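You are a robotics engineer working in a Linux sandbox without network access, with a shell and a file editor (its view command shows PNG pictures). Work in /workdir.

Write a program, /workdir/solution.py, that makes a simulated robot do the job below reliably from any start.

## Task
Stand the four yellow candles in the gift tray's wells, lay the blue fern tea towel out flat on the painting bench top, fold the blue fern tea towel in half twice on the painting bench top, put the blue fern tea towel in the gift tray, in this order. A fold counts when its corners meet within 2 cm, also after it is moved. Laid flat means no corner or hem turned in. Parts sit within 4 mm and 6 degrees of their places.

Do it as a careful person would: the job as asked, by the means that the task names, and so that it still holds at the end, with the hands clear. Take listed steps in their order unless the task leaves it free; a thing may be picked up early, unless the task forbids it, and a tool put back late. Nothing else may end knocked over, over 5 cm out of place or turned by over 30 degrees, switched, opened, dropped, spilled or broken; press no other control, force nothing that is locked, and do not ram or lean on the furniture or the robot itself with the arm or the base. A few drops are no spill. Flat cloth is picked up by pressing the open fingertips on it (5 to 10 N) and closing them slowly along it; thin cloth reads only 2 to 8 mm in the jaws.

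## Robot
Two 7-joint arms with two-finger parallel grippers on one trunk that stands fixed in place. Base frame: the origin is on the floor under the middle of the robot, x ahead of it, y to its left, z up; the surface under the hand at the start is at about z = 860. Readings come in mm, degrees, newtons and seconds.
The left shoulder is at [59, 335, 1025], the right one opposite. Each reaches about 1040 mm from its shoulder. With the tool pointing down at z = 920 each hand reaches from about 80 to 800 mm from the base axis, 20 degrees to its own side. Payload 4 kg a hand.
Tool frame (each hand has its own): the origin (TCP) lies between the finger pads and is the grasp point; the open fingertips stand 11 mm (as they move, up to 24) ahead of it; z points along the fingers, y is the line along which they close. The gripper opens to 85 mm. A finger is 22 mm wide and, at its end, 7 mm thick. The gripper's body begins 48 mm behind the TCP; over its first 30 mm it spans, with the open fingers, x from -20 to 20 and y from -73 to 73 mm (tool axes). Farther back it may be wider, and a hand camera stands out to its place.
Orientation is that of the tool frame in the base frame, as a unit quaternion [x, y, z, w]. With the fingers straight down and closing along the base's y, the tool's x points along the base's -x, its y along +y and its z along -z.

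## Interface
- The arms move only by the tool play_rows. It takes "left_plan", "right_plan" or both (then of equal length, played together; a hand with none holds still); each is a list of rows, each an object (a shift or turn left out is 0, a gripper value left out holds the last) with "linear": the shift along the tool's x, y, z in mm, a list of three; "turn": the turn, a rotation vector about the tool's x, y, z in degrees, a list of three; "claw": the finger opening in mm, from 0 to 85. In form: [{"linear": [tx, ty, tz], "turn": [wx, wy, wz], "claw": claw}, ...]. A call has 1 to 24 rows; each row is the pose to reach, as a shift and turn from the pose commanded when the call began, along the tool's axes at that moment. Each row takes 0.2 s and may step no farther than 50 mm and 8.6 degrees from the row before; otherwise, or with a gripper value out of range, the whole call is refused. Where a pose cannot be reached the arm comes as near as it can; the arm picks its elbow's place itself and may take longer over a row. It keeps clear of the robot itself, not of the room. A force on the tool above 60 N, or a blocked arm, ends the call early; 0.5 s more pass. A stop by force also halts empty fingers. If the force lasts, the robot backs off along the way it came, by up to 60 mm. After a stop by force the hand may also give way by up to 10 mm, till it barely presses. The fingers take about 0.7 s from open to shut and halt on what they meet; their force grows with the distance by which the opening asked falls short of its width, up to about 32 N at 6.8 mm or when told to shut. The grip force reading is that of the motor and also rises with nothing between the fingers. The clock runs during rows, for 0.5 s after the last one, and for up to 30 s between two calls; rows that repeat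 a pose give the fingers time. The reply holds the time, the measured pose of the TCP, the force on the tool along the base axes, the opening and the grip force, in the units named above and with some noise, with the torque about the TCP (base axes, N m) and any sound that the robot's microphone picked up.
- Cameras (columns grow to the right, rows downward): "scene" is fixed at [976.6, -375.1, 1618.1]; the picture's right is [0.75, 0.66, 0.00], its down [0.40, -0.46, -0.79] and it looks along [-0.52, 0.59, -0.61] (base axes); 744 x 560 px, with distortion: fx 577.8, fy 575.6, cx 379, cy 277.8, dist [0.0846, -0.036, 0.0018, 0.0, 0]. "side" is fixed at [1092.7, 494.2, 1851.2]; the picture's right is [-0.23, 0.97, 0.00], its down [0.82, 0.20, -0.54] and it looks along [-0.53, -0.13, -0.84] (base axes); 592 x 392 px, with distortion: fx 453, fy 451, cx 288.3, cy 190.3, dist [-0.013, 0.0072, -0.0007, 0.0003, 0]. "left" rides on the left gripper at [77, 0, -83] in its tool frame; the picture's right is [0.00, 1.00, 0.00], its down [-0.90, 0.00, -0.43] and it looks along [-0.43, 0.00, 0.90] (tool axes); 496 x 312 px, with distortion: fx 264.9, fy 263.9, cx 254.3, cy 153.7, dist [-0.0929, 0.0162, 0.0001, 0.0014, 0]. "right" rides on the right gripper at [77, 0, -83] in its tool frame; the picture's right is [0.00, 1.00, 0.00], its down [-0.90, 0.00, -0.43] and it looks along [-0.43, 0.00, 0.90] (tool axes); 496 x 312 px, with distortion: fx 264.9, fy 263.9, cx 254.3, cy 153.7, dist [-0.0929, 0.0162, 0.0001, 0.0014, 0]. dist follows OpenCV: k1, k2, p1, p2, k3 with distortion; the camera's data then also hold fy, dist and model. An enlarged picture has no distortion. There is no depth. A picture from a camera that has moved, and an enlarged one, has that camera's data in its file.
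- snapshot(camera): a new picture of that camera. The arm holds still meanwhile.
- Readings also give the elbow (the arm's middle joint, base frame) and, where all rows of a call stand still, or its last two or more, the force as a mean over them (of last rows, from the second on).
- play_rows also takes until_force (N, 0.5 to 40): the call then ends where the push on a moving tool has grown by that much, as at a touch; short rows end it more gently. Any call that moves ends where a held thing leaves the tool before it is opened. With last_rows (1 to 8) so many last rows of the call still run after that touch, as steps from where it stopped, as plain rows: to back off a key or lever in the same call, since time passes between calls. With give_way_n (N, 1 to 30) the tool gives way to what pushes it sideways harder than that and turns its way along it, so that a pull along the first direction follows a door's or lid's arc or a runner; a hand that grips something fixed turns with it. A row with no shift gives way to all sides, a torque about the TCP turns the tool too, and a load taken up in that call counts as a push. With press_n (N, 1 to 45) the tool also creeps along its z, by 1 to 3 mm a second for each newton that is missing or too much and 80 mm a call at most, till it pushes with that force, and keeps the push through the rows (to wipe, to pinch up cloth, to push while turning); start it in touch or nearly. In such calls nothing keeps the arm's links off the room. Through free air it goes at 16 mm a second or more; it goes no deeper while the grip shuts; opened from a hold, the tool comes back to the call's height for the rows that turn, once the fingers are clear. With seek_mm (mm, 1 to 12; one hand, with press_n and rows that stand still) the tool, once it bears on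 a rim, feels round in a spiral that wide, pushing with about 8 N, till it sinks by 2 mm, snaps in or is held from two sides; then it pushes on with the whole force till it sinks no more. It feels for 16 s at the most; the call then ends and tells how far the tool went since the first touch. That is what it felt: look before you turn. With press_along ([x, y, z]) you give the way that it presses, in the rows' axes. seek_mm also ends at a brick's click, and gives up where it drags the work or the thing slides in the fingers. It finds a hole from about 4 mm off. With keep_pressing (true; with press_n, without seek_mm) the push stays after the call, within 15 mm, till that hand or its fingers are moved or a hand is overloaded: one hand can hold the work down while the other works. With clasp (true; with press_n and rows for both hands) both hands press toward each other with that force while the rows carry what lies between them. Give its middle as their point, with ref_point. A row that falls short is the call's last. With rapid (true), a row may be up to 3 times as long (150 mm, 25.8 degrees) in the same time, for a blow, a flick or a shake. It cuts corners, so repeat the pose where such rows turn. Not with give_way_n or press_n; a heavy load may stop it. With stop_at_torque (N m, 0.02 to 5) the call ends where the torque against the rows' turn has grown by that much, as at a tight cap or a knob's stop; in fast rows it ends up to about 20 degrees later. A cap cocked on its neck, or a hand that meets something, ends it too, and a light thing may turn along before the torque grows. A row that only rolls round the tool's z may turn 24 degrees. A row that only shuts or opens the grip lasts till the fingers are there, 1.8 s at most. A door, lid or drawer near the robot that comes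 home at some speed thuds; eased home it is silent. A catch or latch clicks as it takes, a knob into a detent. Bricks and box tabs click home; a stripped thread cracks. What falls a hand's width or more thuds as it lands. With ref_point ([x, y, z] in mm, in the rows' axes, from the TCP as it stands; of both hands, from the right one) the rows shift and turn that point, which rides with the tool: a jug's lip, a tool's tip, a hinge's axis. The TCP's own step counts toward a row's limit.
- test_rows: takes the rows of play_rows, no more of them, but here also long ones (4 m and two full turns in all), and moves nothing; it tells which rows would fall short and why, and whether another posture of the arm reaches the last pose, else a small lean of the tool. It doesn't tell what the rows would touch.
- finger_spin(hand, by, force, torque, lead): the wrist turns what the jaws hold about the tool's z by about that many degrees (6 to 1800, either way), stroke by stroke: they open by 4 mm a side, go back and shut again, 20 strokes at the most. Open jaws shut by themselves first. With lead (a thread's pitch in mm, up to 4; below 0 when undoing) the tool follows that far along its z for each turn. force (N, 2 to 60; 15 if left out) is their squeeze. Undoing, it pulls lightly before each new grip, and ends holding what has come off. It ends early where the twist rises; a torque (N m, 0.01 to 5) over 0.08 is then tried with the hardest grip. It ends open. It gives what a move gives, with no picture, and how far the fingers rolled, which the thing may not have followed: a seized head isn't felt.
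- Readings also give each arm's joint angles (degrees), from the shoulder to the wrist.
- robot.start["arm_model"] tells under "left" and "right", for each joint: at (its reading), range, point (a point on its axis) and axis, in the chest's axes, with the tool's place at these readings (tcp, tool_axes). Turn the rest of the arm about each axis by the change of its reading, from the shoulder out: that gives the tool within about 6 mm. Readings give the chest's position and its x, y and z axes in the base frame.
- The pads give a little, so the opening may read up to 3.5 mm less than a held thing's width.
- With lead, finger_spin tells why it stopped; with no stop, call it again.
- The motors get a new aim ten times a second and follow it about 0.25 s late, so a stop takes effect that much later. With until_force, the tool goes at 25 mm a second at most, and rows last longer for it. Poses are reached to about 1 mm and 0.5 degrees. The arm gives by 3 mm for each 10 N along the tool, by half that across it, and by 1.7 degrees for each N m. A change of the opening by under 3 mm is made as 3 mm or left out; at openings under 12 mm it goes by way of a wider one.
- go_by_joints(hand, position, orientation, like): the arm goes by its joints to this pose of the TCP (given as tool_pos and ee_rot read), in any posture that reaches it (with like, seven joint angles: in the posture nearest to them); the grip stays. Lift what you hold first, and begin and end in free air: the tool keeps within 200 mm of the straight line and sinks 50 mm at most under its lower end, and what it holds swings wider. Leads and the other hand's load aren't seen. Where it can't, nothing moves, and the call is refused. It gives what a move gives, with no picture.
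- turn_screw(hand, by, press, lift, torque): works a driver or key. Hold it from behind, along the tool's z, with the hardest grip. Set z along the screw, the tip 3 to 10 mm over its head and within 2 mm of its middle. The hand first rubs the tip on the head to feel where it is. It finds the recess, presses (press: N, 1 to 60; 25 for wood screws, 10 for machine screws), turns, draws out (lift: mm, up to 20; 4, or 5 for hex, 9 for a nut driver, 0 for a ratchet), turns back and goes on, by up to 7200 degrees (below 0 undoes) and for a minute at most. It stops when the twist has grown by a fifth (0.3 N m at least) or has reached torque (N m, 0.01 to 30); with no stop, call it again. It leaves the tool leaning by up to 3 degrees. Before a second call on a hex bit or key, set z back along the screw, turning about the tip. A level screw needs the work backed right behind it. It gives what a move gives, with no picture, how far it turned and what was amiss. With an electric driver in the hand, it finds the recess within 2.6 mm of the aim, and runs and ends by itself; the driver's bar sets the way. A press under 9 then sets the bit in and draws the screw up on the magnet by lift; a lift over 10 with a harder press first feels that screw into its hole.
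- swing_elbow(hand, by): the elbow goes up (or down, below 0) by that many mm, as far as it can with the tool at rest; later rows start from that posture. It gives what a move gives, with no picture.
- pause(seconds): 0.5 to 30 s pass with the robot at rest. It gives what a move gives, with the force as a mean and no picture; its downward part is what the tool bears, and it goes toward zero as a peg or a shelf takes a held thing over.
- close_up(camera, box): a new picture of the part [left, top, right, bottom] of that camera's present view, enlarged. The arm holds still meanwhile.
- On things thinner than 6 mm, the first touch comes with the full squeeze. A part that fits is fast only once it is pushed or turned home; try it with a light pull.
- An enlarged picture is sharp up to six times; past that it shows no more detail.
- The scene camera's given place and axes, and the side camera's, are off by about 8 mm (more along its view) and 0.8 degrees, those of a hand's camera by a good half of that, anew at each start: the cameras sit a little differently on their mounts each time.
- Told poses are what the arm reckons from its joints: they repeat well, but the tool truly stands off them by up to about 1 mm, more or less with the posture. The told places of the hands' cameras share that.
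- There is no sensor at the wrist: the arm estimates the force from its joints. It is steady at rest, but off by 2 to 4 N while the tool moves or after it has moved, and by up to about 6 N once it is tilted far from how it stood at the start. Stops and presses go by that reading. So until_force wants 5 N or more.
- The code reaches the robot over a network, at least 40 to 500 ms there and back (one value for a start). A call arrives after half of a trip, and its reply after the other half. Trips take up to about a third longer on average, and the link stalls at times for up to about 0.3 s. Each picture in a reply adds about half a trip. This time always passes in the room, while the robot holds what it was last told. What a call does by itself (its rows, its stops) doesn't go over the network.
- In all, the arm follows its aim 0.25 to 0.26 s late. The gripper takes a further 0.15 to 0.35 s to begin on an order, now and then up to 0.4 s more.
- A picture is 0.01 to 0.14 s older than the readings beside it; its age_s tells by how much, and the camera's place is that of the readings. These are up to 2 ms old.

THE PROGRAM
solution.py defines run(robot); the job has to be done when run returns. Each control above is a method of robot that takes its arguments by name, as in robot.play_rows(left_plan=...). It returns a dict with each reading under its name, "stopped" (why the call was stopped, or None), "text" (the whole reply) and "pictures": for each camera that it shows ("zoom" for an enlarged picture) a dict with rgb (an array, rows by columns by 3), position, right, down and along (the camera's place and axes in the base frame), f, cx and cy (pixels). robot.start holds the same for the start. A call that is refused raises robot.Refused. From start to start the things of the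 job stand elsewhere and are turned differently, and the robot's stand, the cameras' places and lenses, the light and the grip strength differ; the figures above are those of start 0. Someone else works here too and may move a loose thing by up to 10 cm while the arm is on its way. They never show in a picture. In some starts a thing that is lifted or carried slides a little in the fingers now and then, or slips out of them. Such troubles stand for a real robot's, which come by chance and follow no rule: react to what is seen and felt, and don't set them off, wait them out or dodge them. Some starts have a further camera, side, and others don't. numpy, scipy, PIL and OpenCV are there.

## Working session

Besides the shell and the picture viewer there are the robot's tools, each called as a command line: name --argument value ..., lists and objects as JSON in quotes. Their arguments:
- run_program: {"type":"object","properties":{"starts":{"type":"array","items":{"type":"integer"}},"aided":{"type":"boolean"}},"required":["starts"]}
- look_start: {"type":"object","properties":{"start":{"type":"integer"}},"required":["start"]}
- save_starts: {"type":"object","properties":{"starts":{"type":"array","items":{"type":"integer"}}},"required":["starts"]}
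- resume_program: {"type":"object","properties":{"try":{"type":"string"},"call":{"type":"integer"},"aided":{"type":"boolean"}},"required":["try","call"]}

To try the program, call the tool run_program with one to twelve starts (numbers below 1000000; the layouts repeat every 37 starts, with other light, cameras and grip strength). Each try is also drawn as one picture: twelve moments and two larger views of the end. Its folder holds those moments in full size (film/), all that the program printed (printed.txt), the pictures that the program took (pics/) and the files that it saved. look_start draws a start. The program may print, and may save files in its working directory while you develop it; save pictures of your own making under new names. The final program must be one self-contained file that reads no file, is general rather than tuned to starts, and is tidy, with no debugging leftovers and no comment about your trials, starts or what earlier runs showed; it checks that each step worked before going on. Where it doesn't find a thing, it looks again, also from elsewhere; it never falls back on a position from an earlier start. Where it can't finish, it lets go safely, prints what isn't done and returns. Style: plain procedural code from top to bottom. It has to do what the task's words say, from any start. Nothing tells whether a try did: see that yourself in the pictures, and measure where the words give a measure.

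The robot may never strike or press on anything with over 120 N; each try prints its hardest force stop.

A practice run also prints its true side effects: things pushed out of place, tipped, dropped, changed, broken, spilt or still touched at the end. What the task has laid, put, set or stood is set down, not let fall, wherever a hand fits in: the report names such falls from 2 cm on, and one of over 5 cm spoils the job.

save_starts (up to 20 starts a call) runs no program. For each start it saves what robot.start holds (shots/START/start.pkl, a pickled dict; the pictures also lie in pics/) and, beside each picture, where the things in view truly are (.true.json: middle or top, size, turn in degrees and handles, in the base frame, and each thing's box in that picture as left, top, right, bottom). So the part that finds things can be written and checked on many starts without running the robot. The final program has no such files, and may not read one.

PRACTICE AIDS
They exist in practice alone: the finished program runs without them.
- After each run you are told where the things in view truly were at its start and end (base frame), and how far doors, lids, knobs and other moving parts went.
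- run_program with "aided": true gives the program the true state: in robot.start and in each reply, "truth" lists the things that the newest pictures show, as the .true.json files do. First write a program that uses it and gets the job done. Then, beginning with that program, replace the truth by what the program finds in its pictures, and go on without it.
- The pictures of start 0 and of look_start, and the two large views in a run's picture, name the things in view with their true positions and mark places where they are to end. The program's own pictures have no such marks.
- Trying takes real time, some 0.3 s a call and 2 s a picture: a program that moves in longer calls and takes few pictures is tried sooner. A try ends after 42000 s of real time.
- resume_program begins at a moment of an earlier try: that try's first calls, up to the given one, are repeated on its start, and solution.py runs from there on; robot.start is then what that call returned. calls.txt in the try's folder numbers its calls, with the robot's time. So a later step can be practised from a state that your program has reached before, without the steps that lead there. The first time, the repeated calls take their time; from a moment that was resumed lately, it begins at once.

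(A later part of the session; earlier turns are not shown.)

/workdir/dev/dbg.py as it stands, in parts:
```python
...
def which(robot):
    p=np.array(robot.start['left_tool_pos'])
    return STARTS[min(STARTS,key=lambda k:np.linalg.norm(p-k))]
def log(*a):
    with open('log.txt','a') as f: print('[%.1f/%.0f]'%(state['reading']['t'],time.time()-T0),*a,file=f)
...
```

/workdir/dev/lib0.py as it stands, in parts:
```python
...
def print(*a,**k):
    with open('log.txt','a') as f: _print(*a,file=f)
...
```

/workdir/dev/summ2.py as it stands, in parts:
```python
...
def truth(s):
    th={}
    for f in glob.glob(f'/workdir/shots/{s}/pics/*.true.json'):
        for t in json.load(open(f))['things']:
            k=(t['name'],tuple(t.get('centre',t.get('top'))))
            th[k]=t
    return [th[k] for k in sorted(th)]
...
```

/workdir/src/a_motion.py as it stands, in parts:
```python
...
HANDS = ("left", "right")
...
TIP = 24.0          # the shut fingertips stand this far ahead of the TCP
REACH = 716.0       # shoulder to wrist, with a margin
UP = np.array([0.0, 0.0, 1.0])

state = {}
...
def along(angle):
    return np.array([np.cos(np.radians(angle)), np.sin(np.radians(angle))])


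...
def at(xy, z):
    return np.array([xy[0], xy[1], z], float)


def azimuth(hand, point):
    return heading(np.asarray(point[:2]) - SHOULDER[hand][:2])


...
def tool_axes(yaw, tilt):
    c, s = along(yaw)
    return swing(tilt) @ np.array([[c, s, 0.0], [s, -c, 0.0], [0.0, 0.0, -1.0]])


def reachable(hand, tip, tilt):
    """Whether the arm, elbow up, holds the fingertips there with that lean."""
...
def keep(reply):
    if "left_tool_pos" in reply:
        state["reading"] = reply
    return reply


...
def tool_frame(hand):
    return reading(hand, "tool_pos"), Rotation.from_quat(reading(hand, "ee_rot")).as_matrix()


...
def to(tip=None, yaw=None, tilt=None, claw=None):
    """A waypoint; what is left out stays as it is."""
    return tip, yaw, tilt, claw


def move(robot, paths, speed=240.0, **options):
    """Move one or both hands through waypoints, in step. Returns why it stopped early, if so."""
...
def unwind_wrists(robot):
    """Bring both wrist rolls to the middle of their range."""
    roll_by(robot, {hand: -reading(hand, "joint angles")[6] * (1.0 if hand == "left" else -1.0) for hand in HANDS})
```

```bash
cd /workdir; cat dev/geo.py dev/mont.py dev/summ2.py; ls runs/009_start31/pics; cat runs/009_start31/log.txt
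```

```text
import numpy as np,cv2,pickle,json
def project(pic,P):
    P=np.asarray(P,float)
    d=P-np.asarray(pic['position'])
    z=d@np.asarray(pic['along']); x=d@np.asarray(pic['right'])/z; y=d@np.asarray(pic['down'])/z
    k=pic.get('dist')
    if k is not None:
        r2=np.minimum(x*x+y*y,2.5); g=1+k[0]*r2+k[1]*r2*r2+k[4]*r2**3
        x,y=x*g+2*k[2]*x*y+k[3]*(r2+2*x*x),y*g+k[2]*(r2+2*y*y)+2*k[3]*x*y
    u=np.stack([pic['f']*x+pic['cx'],pic.get('fy',pic['f'])*y+pic['cy']],-1)
    u[z<=0]=-1e4
    return u
def topdown(pic,x0,x1,y0,y1,z,res):
    xs=np.arange(x0,x1,res);ys=np.arange(y0,y1,res)
    X,Y=np.meshgrid(xs,ys,indexing='ij')
    u=project(pic,np.stack([X,Y,np.full_like(X,z,dtype=float)],-1)).astype(np.float32)
    return cv2.remap(pic['rgb'],u[...,0],u[...,1],cv2.INTER_CUBIC)
def loadpic(path):
    p=json.load(open(path.replace('.png','.json')))
    p={k:(np.array(v) if isinstance(v,list) else v) for k,v in p.items()}
    p['rgb']=cv2.imread(path)[...,::-1].copy()
    return p
import sys,cv2,numpy as np
def mont(ims,cols,w=None):
    ims=[cv2.imread(i) if isinstance(i,str) else i for i in ims]
    if w: ims=[cv2.resize(i,(w,int(i.shape[0]*w/i.shape[1])),interpolation=cv2.INTER_AREA if w<i.shape[1] else cv2.INTER_CUBIC) for i in ims]
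    H=max(i.shape[0] for i in ims);W=max(i.shape[1] for i in ims)
    rows=(len(ims)+cols-1)//cols
    o=np.zeros((rows*H,cols*W,3),np.uint8)
    for k,i in enumerate(ims):
        o[k//cols*H:k//cols*H+i.shape[0],k%cols*W:k%cols*W+i.shape[1]]=i
    return o
if __name__=='__main__':
    out,cols,w=sys.argv[1],int(sys.argv[2]),int(sys.argv[3])
    ims=[]
    for f in sys.argv[4:]:
        i=cv2.imread(f)
        if w: i=cv2.resize(i,(w,int(i.shape[0]*w/i.shape[1])),interpolation=cv2.INTER_AREA if w<i.shape[1] else cv2.INTER_CUBIC)
        lab='/'.join([p for p in f.split('/') if p!='pics'][-2:])[-28:]
        cv2.putText(i,lab,(3,14),0,0.45,(0,0,0),3);cv2.putText(i,lab,(3,14),0,0.45,(0,255,255),1)
        ims.append(i)
    cv2.imwrite(out,mont(ims,cols))
import json,pickle,glob,numpy as np
def truth(s):
    th={}
    for f in glob.glob(f'/workdir/shots/{s}/pics/*.true.json'):
        for t in json.load(open(f))['things']:
            k=(t['name'],tuple(t.get('centre',t.get('top'))))
            th[k]=t
    return [th[k] for k in sorted(th)]
if __name__=='__main__':
  for s in range(37):
    st=pickle.load(open(f'shots/{s}/start.pkl','rb'))
    th=truth(s)
    b=[t for t in th if t['name']=='painting bench top'][0]
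    tr=[t for t in th if t['name']=='gift tray' and 'top' in t][0]
    tw=[t for t in th if 'towel' in t['name']][0]
    o=np.array(b['top'])
    cs=[t for t in th if 'votive' in t['name']]
    print(s,'bench',o[:2].astype(int),b['yaw'],'tray',(np.array(tr['top'])-o)[:2].astype(int),tr['yaw'],'towel',np.array(tw['centre'][:2],int),(np.array(tw['centre'])-o)[:2].astype(int),'|',' '.join(f"{(np.array(c['centre'])-o)[:2].astype(int)}{'L%d'%c['yaw'] if c['tilt']>45 else ''}" for c in cs))
000_left.json
000_left.png
000_right.json
000_right.png
000_scene.json
000_scene.png
000_side.json
000_side.png
011_right.json
011_right.png
022_scene.json
022_scene.png
026_right.json
026_right.png
030_left.json
030_left.png
031_right.json
031_right.png
033_zoom.json
033_zoom.png
037_right.json
037_right.png
041_right.json
041_right.png
043_zoom.json
043_zoom.png
046_zoom.json
046_zoom.png
050_right.json
050_right.png
[5.0/6] pinch {'right': ([516.0, 60.0], 9, 0)} 36
[10.7/28] pinched | r [517.8, 62.1, 863.2] F[-0.4, -2.0, 7.7] gap 3.9 gf 20.9
[15.6/55] opened | r [545.4, 223.6, 859.6] F[0.4, -1.6, -0.3] gap 54.9 gf 0.1
[18.4/63] corners [[422, -12, 862], [601, 88, 866], [567, 273, 866], [387, 124, 861]] open 0.38 top 917.0
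[18.4/63] pinch {'left': ([555.0, 254.0], 58, 0), 'right': ([581.0, 98.0], 333, 0)} 34
[24.5/80] pinched | l [555.7, 253.8, 861.5] F[-1.5, 1.8, 6.8] gap 2.0 gf 20.8 | r [581.9, 98.4, 861.8] F[-0.1, -2.3, 6.8] gap 9.2 gf 20.3
[27.3/96] up None | l [408.6, 207.2, 1116.8] F[-0.3, -5.9, -0.8] gap 2.0 gf 20.9 | r [407.8, -106.7, 1116.8] F[0.5, 4.3, 1.3] gap 2.0 gf 21.0
[28.5/100] W 335 | l [408.5, 212.0, 1120.9] F[0.2, -16.0, -1.6] gap 2.0 gf 20.6 | r [409.7, -112.4, 1120.8] F[-0.9, 13.6, 2.2] gap 2.5 gf 21.1
[29.7/105] W 345 | l [411.3, 221.9, 1120.0] F[-0.8, -18.0, -1.0] gap 2.0 gf 20.8 | r [410.0, -121.4, 1120.2] F[0.4, 15.5, 2.4] gap 2.0 gf 20.9
[30.9/111] W 355 | l [408.7, 223.8, 1120.5] F[-0.4, -23.8, -1.4] gap 2.5 gf 21.3 | r [409.6, -123.6, 1119.7] F[0.6, 22.4, 3.0] gap 2.5 gf 21.1
[35.5/130] laid None | l [575.1, 221.9, 863.6] F[-1.3, -21.5, -0.9] gap 2.5 gf 20.5 | r [574.4, -125.5, 866.3] F[-1.4, 22.0, 4.2] gap 2.5 gf 21.1
[35.5/134] corners [[361, -161, 862], [589, -128, 861], [584, 229, 880], [344, 217, 861]] open 0.89 top 890.0
[38.4/145] opened | l [576.3, 239.4, 858.2] F[-1.7, 1.2, -1.3] gap 60.5 gf 0.0 | r [576.4, -143.6, 859.6] F[0.0, -0.6, 0.8] gap 59.9 gf 0.2
[42.1/153] corners [[391, -145, 862], [635, -84, 866], [588, 261, 861], [341, 230, 861]] open 0.95 top 877.0
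[42.1/153] FOLD1 var 1
[42.1/153] pinch {'left': ([580.0, 237.0], 11, 0), 'right': ([619.0, -65.0], 11, 0)} 30
[47.7/172] pinched | l [580.7, 234.4, 861.5] F[-1.7, -0.9, 7.3] gap 2.0 gf 20.8 | r [620.4, -62.8, 866.8] F[0.1, -1.4, 7.7] gap 1.7 gf 20.5
[52.1/202] folded | l [355.6, 209.3, 863.4] F[-0.4, -4.2, 5.4] gap 1.1 gf 20.7 | r [396.5, -119.8, 864.6] F[-1.5, 4.2, 6.2] gap 1.7 gf 21.1
[52.1/202] corners [[387, -148, 861], [405, -129, 863], [367, 219, 863], [338, 228, 861]] open 0.45 top 876.0
[52.1/204] corners [[387, -148, 861], [405, -129, 863], [367, 219, 863], [338, 228, 861]] open 0.45 top 876.0
[54.9/220] opened | l [354.8, 211.4, 861.9] F[-1.8, -0.1, 1.5] gap 44.8 gf 0.0 | r [397.7, -121.7, 861.5] F[-1.4, -0.8, 2.0] gap 45.1 gf 0.1
[57.5/228] corners [[388, -149, 861], [414, -137, 864], [364, 216, 864], [339, 222, 861]] open 0.45 top 875.0
[57.5/228] FOLD2 var 1
[57.5/228] pinch {'right': ([454.0, -128.0], 8, 0)} 40
[62.6/246] pinched | r [454.2, -126.8, 861.7] F[0.0, 0.6, 7.1] gap 3.6 gf 21.1
[65.4/267] corners [[405, -5, 980], [398, 15, 1012], [372, 202, 864], [346, 209, 861]] open 0.25 top 1021.0
[68.1/284] corners [[379, 160, 885], [374, 225, 875], [366, 207, 865], [349, 208, 861]] open 0.22 top 894.0
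[70.9/298] opened | r [409.6, 199.7, 867.7] F[-0.2, 0.6, 1.3] gap 49.6 gf 0.0
[74.1/307] corners [[350, 224, 875], [372, 227, 863], [365, 208, 864], [349, 208, 861]] open 0.24 top 884.0
```

View /workdir/start0/pics/000_scene.png

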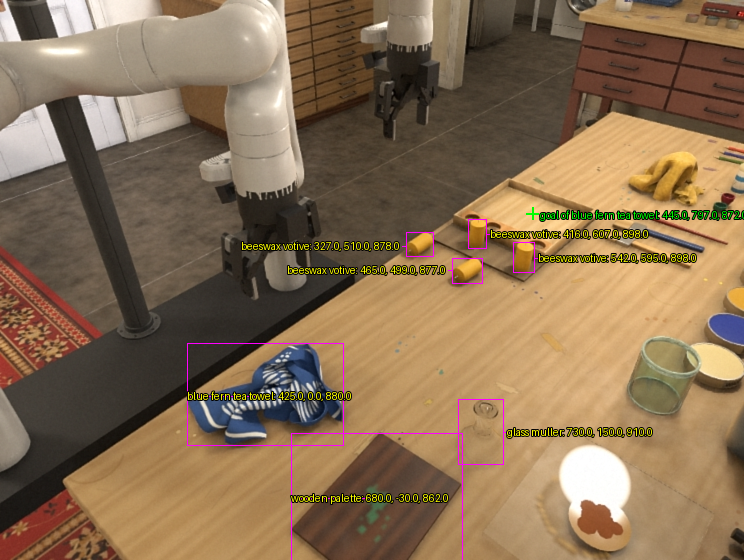

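```bash
cd /workdir; p=runs/009_start31/pics; python3 dev/mont.py view/a.png 3 496 $p/011_right.png $p/026_right.png $p/030_left.png $p/031_right.png $p/033_zoom.png $p/037_right.png $p/041_right.png $p/043_zoom.png $p/046_zoom.png $p/050_right.png
```

```text
(no output)
```

View /workdir/view/a.png

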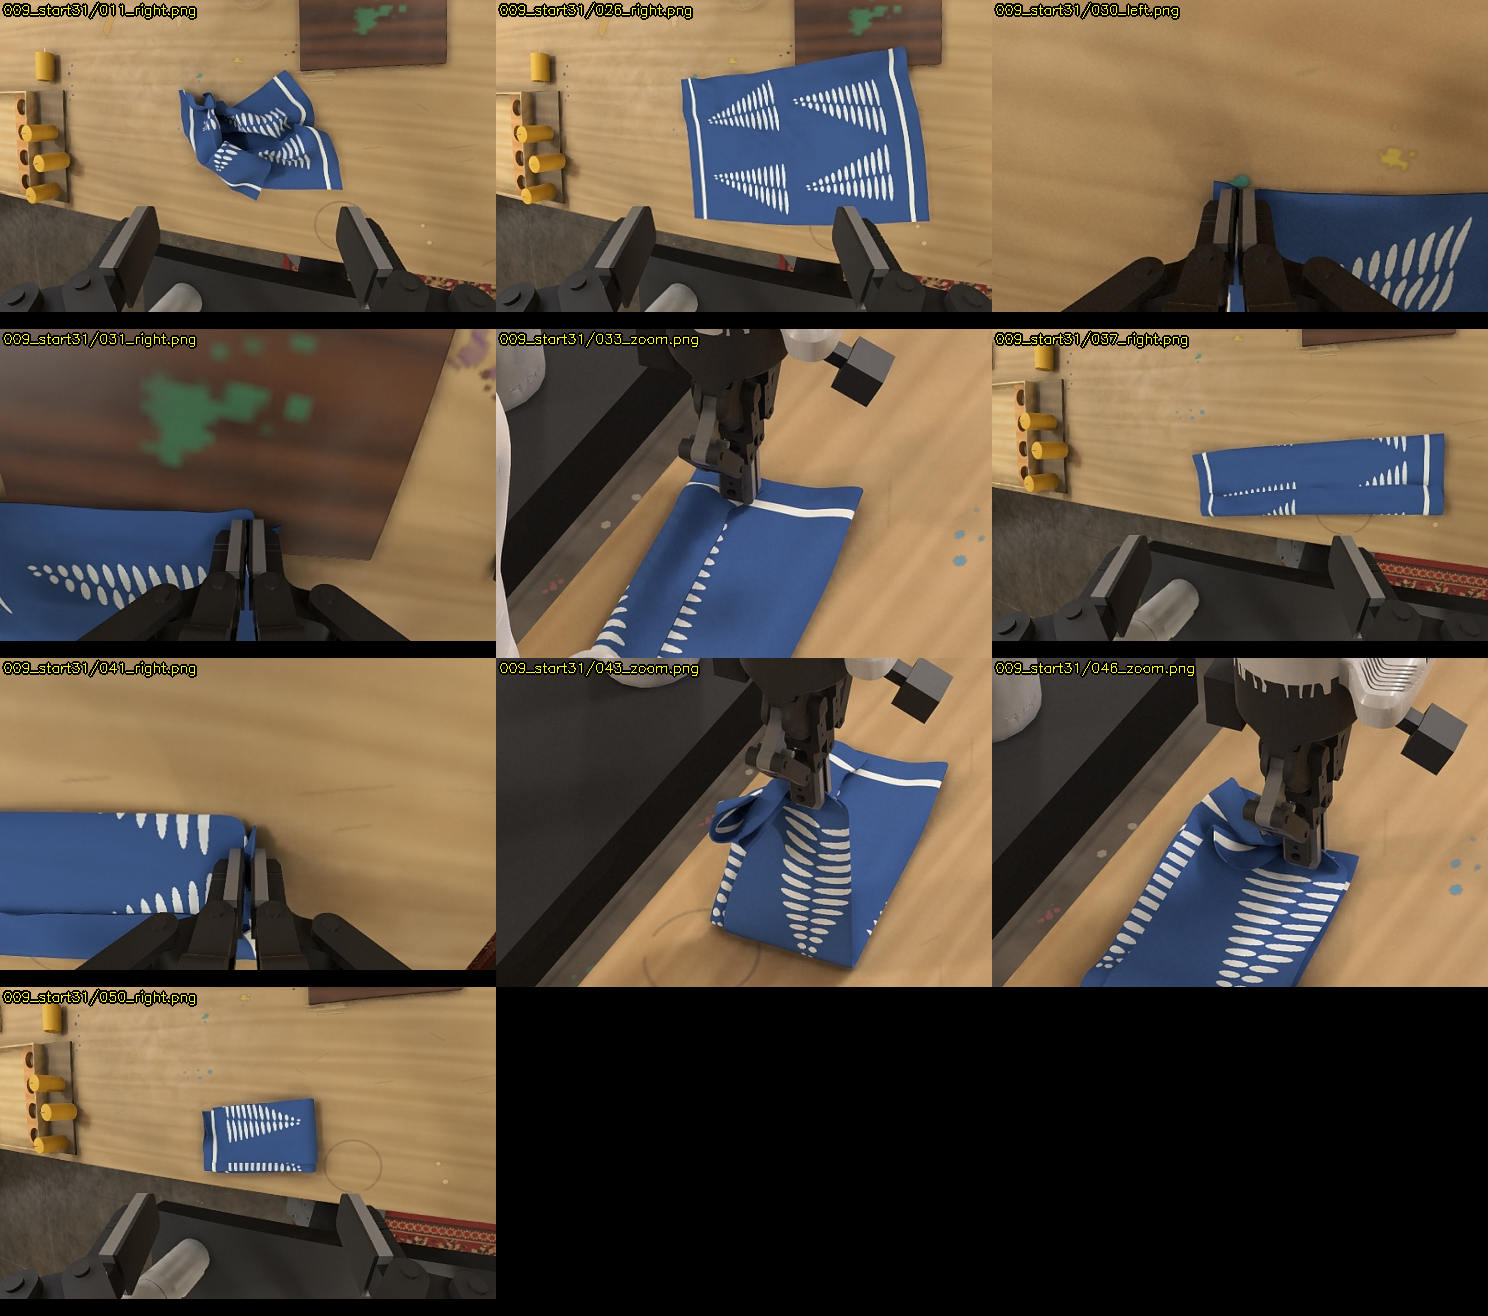

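```bash
cd /workdir; grep -H "pinched" runs/00[89]*/log.txt | sed 's/runs.//; s/.log.txt//' | sed -E 's/\[[-0-9., ]+, ([0-9.]+)\] F\[[-0-9.]+, [-0-9.]+, ([-0-9.]+)\]/z\1 Fz\2/g' | cut -c1-150 | head -70; head -c 1500 runs/009_start31/calls.txt
```

```text
009_start11:[11.5/20] pinched | r z862.2 Fz7.2 gap 1.7 gf 39.3
009_start11:[31.6/100] pinched | l z862.8 Fz6.6 gap 4.8 gf 7.8 | r z862.4 Fz7.2 gap 0.0 gf 32.1
009_start11:[58.0/193] pinched | l z941.4 Fz1.6 gap 0.0 gf 32.1 | r z946.8 Fz-0.4 gap 0.0 gf 32.6
009_start11:[85.0/263] pinched | l z949.8 Fz0.4 gap 0.0 gf 30.0 | r z956.3 Fz-0.5 gap 0.0 gf 28.8
009_start11:[101.2/304] pinched | r z867.0 Fz5.8 gap 1.7 gf 39.5
009_start13:[11.9/24] pinched | r z861.6 Fz7.0 gap 0.9 gf 37.5
009_start13:[30.3/86] pinched | l z861.6 Fz5.8 gap 2.1 gf 37.7 | r z862.1 Fz7.0 gap 1.5 gf 37.2
009_start13:[58.4/207] pinched | l z862.3 Fz6.3 gap 2.4 gf 38.0 | r z860.5 Fz7.0 gap 0.0 gf 30.9
009_start13:[83.6/330] pinched | l z952.4 Fz1.1 gap 0.0 gf 28.7 | r z961.5 Fz1.2 gap 0.0 gf 26.9
009_start13:[96.0/353] pinched | r z859.3 Fz7.5 gap 0.0 gf 29.2
009_start17:[12.2/36] pinched | r z862.8 Fz6.4 gap 0.0 gf 22.6
009_start17:[29.9/72] pinched | l z965.2 Fz-12.4 gap 0.0 gf 24.5 | r z950.1 Fz9.1 gap 0.0 gf 21.3
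009_start17:[57.9/123] pinched | l z966.2 Fz-11.8 gap 0.0 gf 22.9 | r z953.7 Fz11.9 gap 0.0 gf 24.5
009_start17:[87.1/171] pinched | l z948.3 Fz-0.7 gap 0.0 gf 22.1 | r z942.2 Fz-1.2 gap 0.0 gf 23.8
009_start17:[107.0/218] pinched | r z869.3 Fz5.5 gap 2.4 gf 29.7
009_start21:[10.6/24] pinched | r z863.3 Fz7.1 gap 0.0 gf 32.7
009_start21:[27.7/56] pinched | l z952.5 Fz-6.4 gap 0.0 gf 32.7 | r z953.4 Fz7.6 gap 0.0 gf 32.1
009_start21:[54.3/107] pinched | l z967.8 Fz-16.1 gap 0.0 gf 32.9 | r z963.7 Fz14.3 gap 0.0 gf 32.9
009_start21:[81.2/172] pinched | l z958.4 Fz2.0 gap 0.0 gf 33.3 | r z947.4 Fz-0.6 gap 0.0 gf 32.6
009_start21:[103.5/237] pinched | r z862.7 Fz7.1 gap 2.3 gf 8.9
009_start24:[11.2/22] pinched | r z862.3 Fz6.1 gap 1.9 gf 23.8
009_start24:[33.4/115] pinched | l z861.7 Fz6.8 gap 4.4 gf 23.5 | r z864.5 Fz6.8 gap 6.3 gf 5.5
009_start24:[65.0/287] pinched | l z862.4 Fz6.8 gap 6.7 gf 3.2 | r z863.7 Fz7.1 gap 2.2 gf 2.4
009_start24:[94.6/435] pinched | l z862.9 Fz7.2 gap 0.0 gf 19.8 | r z864.0 Fz6.5 gap 4.1 gf 23.1
009_start24:[115.0/519] pinched | r z867.0 Fz8.7 gap 0.0 gf 18.4
009_start31:[10.7/28] pinched | r z863.2 Fz7.7 gap 3.9 gf 20.9
009_start31:[24.5/80] pinched | l z861.5 Fz6.8 gap 2.0 gf 20.8 | r z861.8 Fz6.8 gap 9.2 gf 20.3
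009_start31:[47.7/172] pinched | l z861.5 Fz7.3 gap 2.0 gf 20.8 | r z866.8 Fz7.7 gap 1.7 gf 20.5
009_start31:[62.6/246] pinched | r z861.7 Fz7.1 gap 3.6 gf 21.1
009_start32:[10.0/23] pinched | r z865.1 Fz6.2 gap 0.0 gf 22.8
009_start32:[27.6/61] pinched | l z873.5 Fz1.4 gap 0.0 gf 22.6 | r z873.6 Fz1.2 gap 0.0 gf 20.9
009_start32:[58.9/133] pinched | l z892.5 Fz-0.4 gap 0.0 gf 20.1 | r z890.5 Fz1.1 gap 0.0 gf 21.8
009_start32:[85.8/177] pinched | l z925.6 Fz-0.9 gap 0.0 gf 22.3 | r z921.2 Fz0.3 gap 0.0 gf 22.4
009_start32:[103.3/228] pinched | r z866.0 Fz7.3 gap 0.0 gf 20.2
009_start34:[15.0/44] pinched | r z861.0 Fz8.3 gap 2.4 gf 8.2
009_start34:[34.6/128] pinched | l z862.3 Fz7.0 gap 5.7 gf 2.8 | r z862.0 Fz7.8 gap 1.1 gf 22.4
009_start34:[56.0/235] pinched | l z908.5 Fz0.6 gap 0.0 gf 16.3 | r z909.8 Fz0.6 gap 0.0 gf 18.6
009_start34:[77.2/273] pinched | l z900.7 Fz0.8 gap 0.0 gf 17.0 | r z904.9 Fz1.3 gap 0.0 gf 18.8
009_start34:[86.2/292] pinched | r z924.6 Fz2.6 gap 0.0 gf 18.8
1 3.1 s play_rows
2 5.0 s play_rows
3 7.5 s play_rows
4 10.7 s play_rows
5 13.3 s play_rows
6 15.6 s play_rows
7 18.4 s play_rows
8 18.6 s snapshot
9 22.3 s play_rows
10 24.5 s play_rows
11 27.3 s play_rows
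12 28.5 s play_rows
13 29.7 s play_rows
14 30.9 s play_rows
15 35.5 s play_rows
16 35.7 s snapshot
17 38.4 s play_rows
18 42.1 s play_rows
19 42.3 s snapshot
20 45.5 s play_rows
21 47.7 s play_rows
22 48.0 s snapshot
23 48.4 s snapshot
24 52.1 s play_rows
25 52.4 s close_up
26 54.9 s play_rows
27 57.5 s play_rows
28 57.8 s snapshot
29 60.5 s play_rows
30 62.6 s play_rows
31 62.9 s snapshot
32 65.4 s play_rows
33 65.7 s close_up
34 68.1 s play_rows
35 68.4 s close_up
36 70.9 s play_rows
37 74.1 s play_rows
38 74.4 s snapshot
```

```bash
cd /workdir; ls runs/008*/pics/*.png | grep -v 000_ | wc -l; ls runs/008_start1/pics | grep png; python3 dev/mont.py view/a.png 5 330 $(for d in runs/008*; do ls $d/pics/*_right.png | grep -v 000_ | head -1; done) $(for d in runs/009*; do ls $d/pics/*_right.png | grep -v 000_ | head -1; done)
```

```text
114
000_left.png
000_right.png
000_scene.png
000_side.png
004_right.png
008_right.png
014_right.png
020_left.png
021_right.png
027_scene.png
029_scene.png
033_right.png
```

View /workdir/view/a.png

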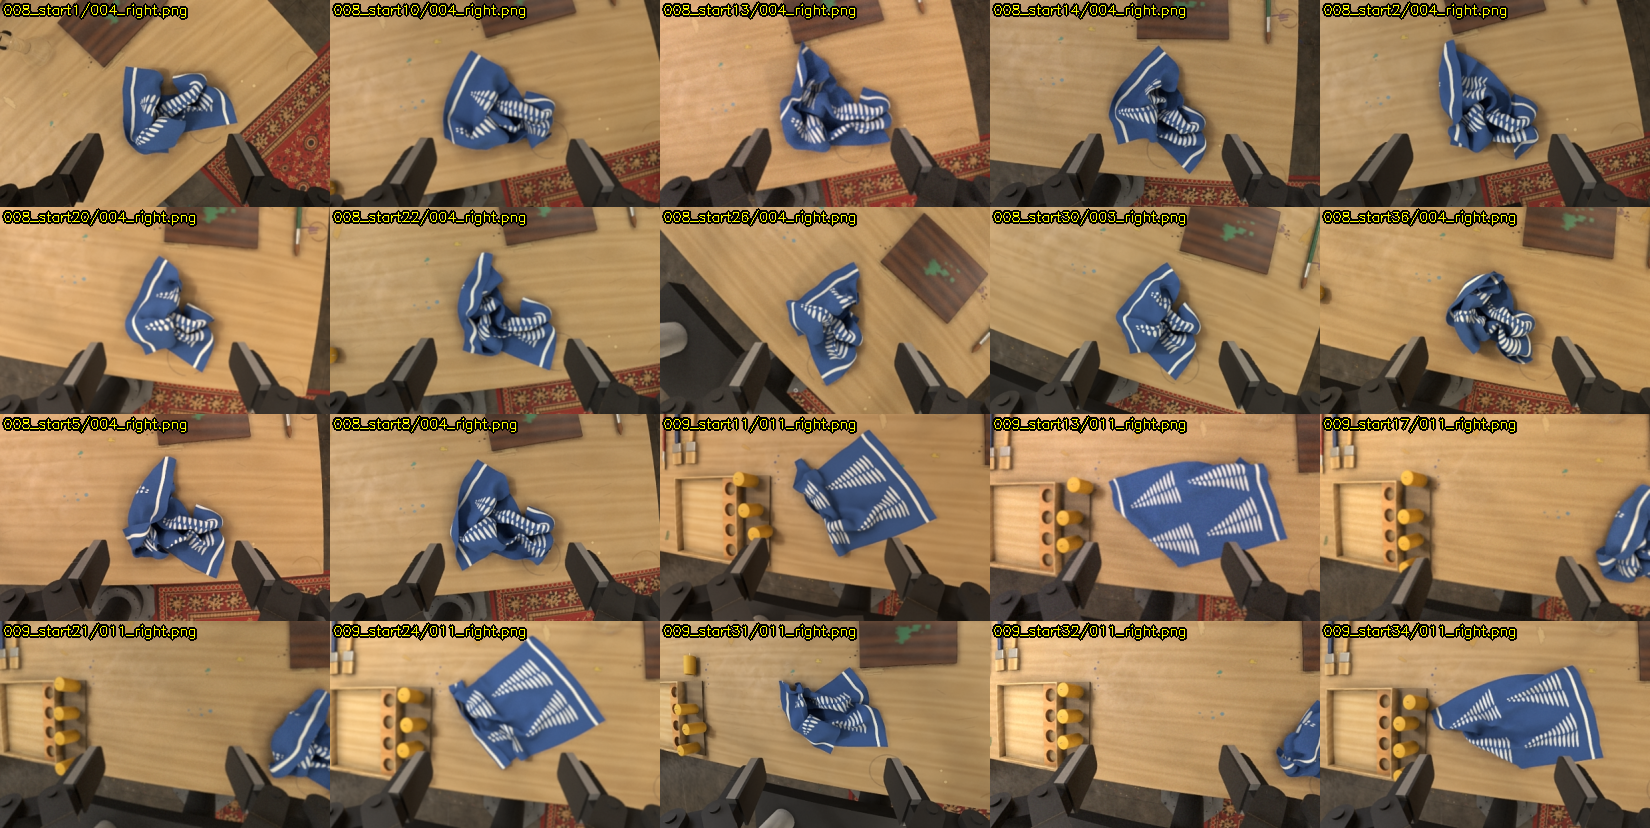

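```bash
cd /workdir; cat runs/009_start31/pics/033_zoom.json; echo; cat runs/009_start31/pics/026_right.json; echo; python3 - <<'E'
import sys; sys.path.insert(0,'dev')
from summ2 import truth
import numpy as np
for t in truth(0):
    if any(k in t['name'] for k in('votive','tray','towel')): print({k:v for k,v in t.items() if k!='box'})
for s in range(37):
    th=truth(s); b=[t for t in th if t['name']=='painting bench top'][0]['top']
    w=np.array([b[0]-295+87,b[1]+30]); 
    print(s,b[:2],int(min(np.linalg.norm(w-[60,330]),np.linalg.norm(w-[60,-330]))),sum(t['tilt']>45 for t in th if 'votive' in t['name']),end=' | ')
E
```

```text
{"position": [926.3, -669.1, 1913.5], "right": [0.8878, 0.4603, 0.0], "down": [0.3003, -0.5792, -0.7578], "along": [-0.3488, 0.6728, -0.6525], "f": 2851.5, "cx": 480.5, "cy": -23.8, "age_s": 0.041}
{"position": [517.6, 14.6, 1270.8], "right": [0.0456, -0.9581, -0.283], "down": [-0.9917, -0.0774, 0.1025], "along": [-0.12, 0.2761, -0.9536], "f": 264.9, "cx": 254.3, "cy": 153.7, "fy": 263.9, "dist": [-0.0929, 0.0162, 0.0001, 0.0014, 0], "model": "radial", "age_s": 0.035}
{'name': 'beeswax votive', 'centre': [327.0, 510.0, 878.0], 'size': [35.0, 35.0, 60.0], 'yaw': 180.0, 'tilt': 90, 'foot_top_z': [854.0, 901.0]}
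{'name': 'beeswax votive', 'centre': [416.0, 607.0, 898.0], 'size': [35.0, 35.0, 60.0], 'yaw': -109.0, 'tilt': 0, 'foot_top_z': [868.0, 928.0]}
{'name': 'beeswax votive', 'centre': [465.0, 499.0, 877.0], 'size': [35.0, 35.0, 60.0], 'yaw': -6.0, 'tilt': 90, 'foot_top_z': [854.0, 901.0]}
{'name': 'beeswax votive', 'centre': [542.0, 595.0, 898.0], 'size': [35.0, 35.0, 60.0], 'yaw': -90.0, 'tilt': 0, 'foot_top_z': [868.0, 928.0]}
{'name': 'blue fern tea towel', 'centre': [425.0, 0.0, 880.0], 'corners': [[314.0, -100.0, 863.0], [441.0, -101.0, 862.0], [541.0, 36.0, 868.0], [373.0, 88.0, 888.0]], 'top_z': 922.0, 'own_corners': [[314.0, -100.0, 863.0], [456.0, -58.0, 861.0], [541.0, 36.0, 868.0], [397.0, 70.0, 861.0]], 'lies_open': 0.3}
{'name': 'gift tray', 'top': [445.0, 797.0, 872.0], 'size': [186.0, 234.0], 'yaw': -90.0}
0 [740.0, 650.0] 587 2 | 1 [790.0, -100.0] 583 1 | 2 [790.0, 200.0] 531 3 | 3 [840.0, -50.0] 650 2 | 4 [790.0, 700.0] 657 1 | 5 [890.0, 250.0] 624 1 | 6 [790.0, 250.0] 524 1 | 7 [890.0, 200.0] 629 1 | 8 [890.0, 200.0] 629 1 | 9 [840.0, 300.0] 572 1 | 10 [790.0, 150.0] 543 1 | 11 [790.0, 300.0] 522 0 | 12 [740.0, 250.0] 474 1 | 13 [840.0, 200.0] 580 0 | 14 [840.0, 350.0] 574 1 | 15 [790.0, 500.0] 559 1 | 16 [790.0, 100.0] 559 2 | 17 [790.0, 300.0] 522 0 | 18 [740.0, 250.0] 474 1 | 19 [890.0, 200.0] 629 2 | 20 [840.0, 350.0] 574 2 | 21 [790.0, 400.0] 531 0 | 22 [890.0, 150.0] 639 1 | 23 [840.0, 250.0] 574 1 | 24 [840.0, 250.0] 574 0 | 25 [840.0, 150.0] 591 0 | 26 [740.0, 650.0] 587 1 | 27 [890.0, 150.0] 639 0 | 28 [740.0, 200.0] 482 1 | 29 [790.0, 300.0] 522 3 | 30 [790.0, 400.0] 531 1 | 31 [740.0, 650.0] 587 1 | 32 [840.0, 350.0] 574 0 | 33 [840.0, 350.0] 574 2 | 34 [840.0, 250.0] 574 0 | 35 [790.0, 300.0] 522 1 | 36 [790.0, 300.0] 522 1 | 
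```

```bash
cd /workdir
cat > src/b_camera.py <<'E'

# ---------------------------------------------------------------- the hand cameras

def lens(picture, error):
    """A picture with its camera's place and axes, corrected by the mounting error (shift, turn)."""
    axes = np.array([picture["right"], picture["down"], picture["along"]], float).T
    return {"rgb": picture["rgb"],
            "origin": np.array(picture["position"], float) + axes @ error[:3],
            "axes": axes @ Rotation.from_rotvec(np.radians(error[3:6])).as_matrix(),
            "matrix": np.array([[picture["f"], 0.0, picture["cx"]],
                                [0.0, picture.get("fy", picture["f"]), picture["cy"]], [0.0, 0.0, 1.0]]),
            "dist": np.array(picture.get("dist", [0.0] * 5), float)}


def project(view, points):
    """The pixels (column, row) at which these points are seen."""
    local = (np.asarray(points, float) - view["origin"]) @ view["axes"]
    depth = np.maximum(local[..., 2], 1e-3)
    x, y = local[..., 0] / depth, local[..., 1] / depth
    k1, k2, p1, p2 = view["dist"][:4]
    r2 = np.minimum(x * x + y * y, 2.5)
    gain = 1.0 + k1 * r2 + k2 * r2 * r2
    bent = np.stack([x * gain + 2 * p1 * x * y + p2 * (r2 + 2 * x * x),
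                     y * gain + p1 * (r2 + 2 * y * y) + 2 * p2 * x * y], -1)
    return bent * np.diag(view["matrix"])[:2] + view["matrix"][:2, 2]


def rays(view, pixels):
    flat = cv2.undistortPoints(np.asarray(pixels, float).reshape(-1, 1, 2), view["matrix"], view["dist"])[:, 0]
    directions = np.column_stack([flat, np.ones(len(flat))]) @ view["axes"].T
    return directions / np.linalg.norm(directions, axis=1, keepdims=True)


def on_plane(view, pixels, z):
    directions = rays(view, pixels)
    return view["origin"] + directions * ((z - view["origin"][2]) / directions[:, 2:])


def grid(centre, half, z, step):
    """Points on a level plane; the first index runs along x and the second along y."""
    half = np.zeros(2) + half
    x, y = (centre[k] + np.arange(-half[k], half[k] + step / 2, step) for k in (0, 1))
    return np.stack(np.broadcast_arrays(x[:, None], y[None, :], float(z)), -1)


def sample(view, image, points):
    """What the image of this view holds at a grid of points; 0 outside the picture."""
    pixels = np.clip(project(view, points), -9.0, 9999.0).astype(np.float32)
    return cv2.remap(image, pixels[..., 0], pixels[..., 1], cv2.INTER_LINEAR)


def viewpoint(hand, target, distance, yaw=0.0, slant=0.0):
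    """A waypoint from which the hand's camera sees the target, clear of the fingers."""
    away = along(azimuth(hand, target))
    for slant in np.arange(slant, 60.0, 3.0):
        eye = target + distance * at(-away * np.sin(np.radians(slant)), np.cos(np.radians(slant)))
        tilt = 17.0 * along(yaw) + slant * away
        tip = eye + tool_axes(yaw, tilt) @ (TIP * UP - EYE)
        if reachable(hand, tip, tilt):
            break
    return to(tip, yaw, tilt, 85.0)


def snapshot(robot, hand):
    return lens(keep(robot.snapshot(camera=hand))["pictures"][hand], state["error"][hand])


def close_up(robot, hand, target, half):
    """An enlarged picture of the square round the target."""
    tcp, axes = tool_frame(hand)
    view = dict(state["lens"][hand], origin=tcp + axes @ EYE, axes=axes @ state["lens"][hand]["axes"])
    rows, columns = view["rgb"].shape[:2]
    pixels = project(view, grid(target, half, target[2], 2 * np.min(half) / 4)).reshape(-1, 2)
    low, high = pixels.min(0), pixels.max(0)
    size = np.array([columns, rows]) * np.clip(np.max((high - low) / [columns, rows]), 1 / 6, 0.95)
    low = np.clip((low + high - size) / 2, 0.0, [columns, rows] - size)
    reply = keep(robot.close_up(camera=hand, box=np.concatenate([low, low + size]).astype(int).tolist()))
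    return lens(reply["pictures"]["zoom"], state["error"][hand])


def learn_lenses(robot):
    """Keep each hand camera's data in the axes of its tool."""
    state["error"] = {hand: np.zeros(6) for hand in HANDS}
    state["lens"] = {}
    for hand in HANDS:
        view = lens(robot.start["pictures"][hand], state["error"][hand])
        state["lens"][hand] = dict(view, axes=tool_frame(hand)[1].T @ view["axes"])

E
sed -i 's/^UP = np.array(\[0.0, 0.0, 1.0\])/EYE = np.array([77.0, 0.0, -83.0])      # the hand camera, in the axes of its tool\nUP = np.array([0.0, 0.0, 1.0])/' src/a_motion.py
cat > dev/e7.py <<'E'
import json
def run(robot):
    keep(robot.start); s=which(robot); learn_lenses(robot)
    b=np.array(state['truth']['painting bench top_top']['top'][:2])
    unwind_wrists(robot)
    sg={'left':1,'right':-1}
    def both(f):
        w=move(robot,{h:f(h) for h in HANDS}); log('moved',w)
        for h in HANDS: snapshot(robot,h)
    both(lambda h:viewpoint(h,np.array([540,sg[h]*430,860.]),500))
    both(lambda h:viewpoint(h,np.array([520,sg[h]*400,860.]),330,70*sg[h]))
    both(lambda h:viewpoint(h,np.array([520,sg[h]*400,860.]),330,-70*sg[h]))
    both(lambda h:viewpoint(h,np.array([520,sg[h]*400,860.]),330,0,25))
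    h='left' if b[1]+30>0 else 'right'; o='right' if h=='left' else 'left'
    park=to([260,sg[o]*680,1200],0,0)
    t=np.array([b[0]-295,b[1]-40,880.])
    move(robot,{h:viewpoint(h,t,380),o:park}); snapshot(robot,h); close_up(robot,h,t,(170,190))
    json.dump(state['truth_all'],open('truth.json','w'))
    cs=[c for c in state['truth_all'] if 'votive' in c['name']]
    t=np.array([b[0]-295,b[1]+30,880.])
    move(robot,{h:viewpoint(h,t,300)}); close_up(robot,h,t,(125,125))
    for c in cs:
        if c['tilt']>45:
            t=np.array(c['centre']); log('lying',c['centre'],c['yaw'])
            move(robot,{h:viewpoint(h,t,230)}); close_up(robot,h,t,60)
    t=np.array([b[0]-295,b[1]+30,880.])
    move(robot,{h:viewpoint(h,t,300,0,30)}); close_up(robot,h,t,(125,125))
E
cat src/a_motion.py src/b_camera.py dev/dbg.py dev/e7.py > solution.py; python3 -c "import solution"
```

```text
(no output)
```

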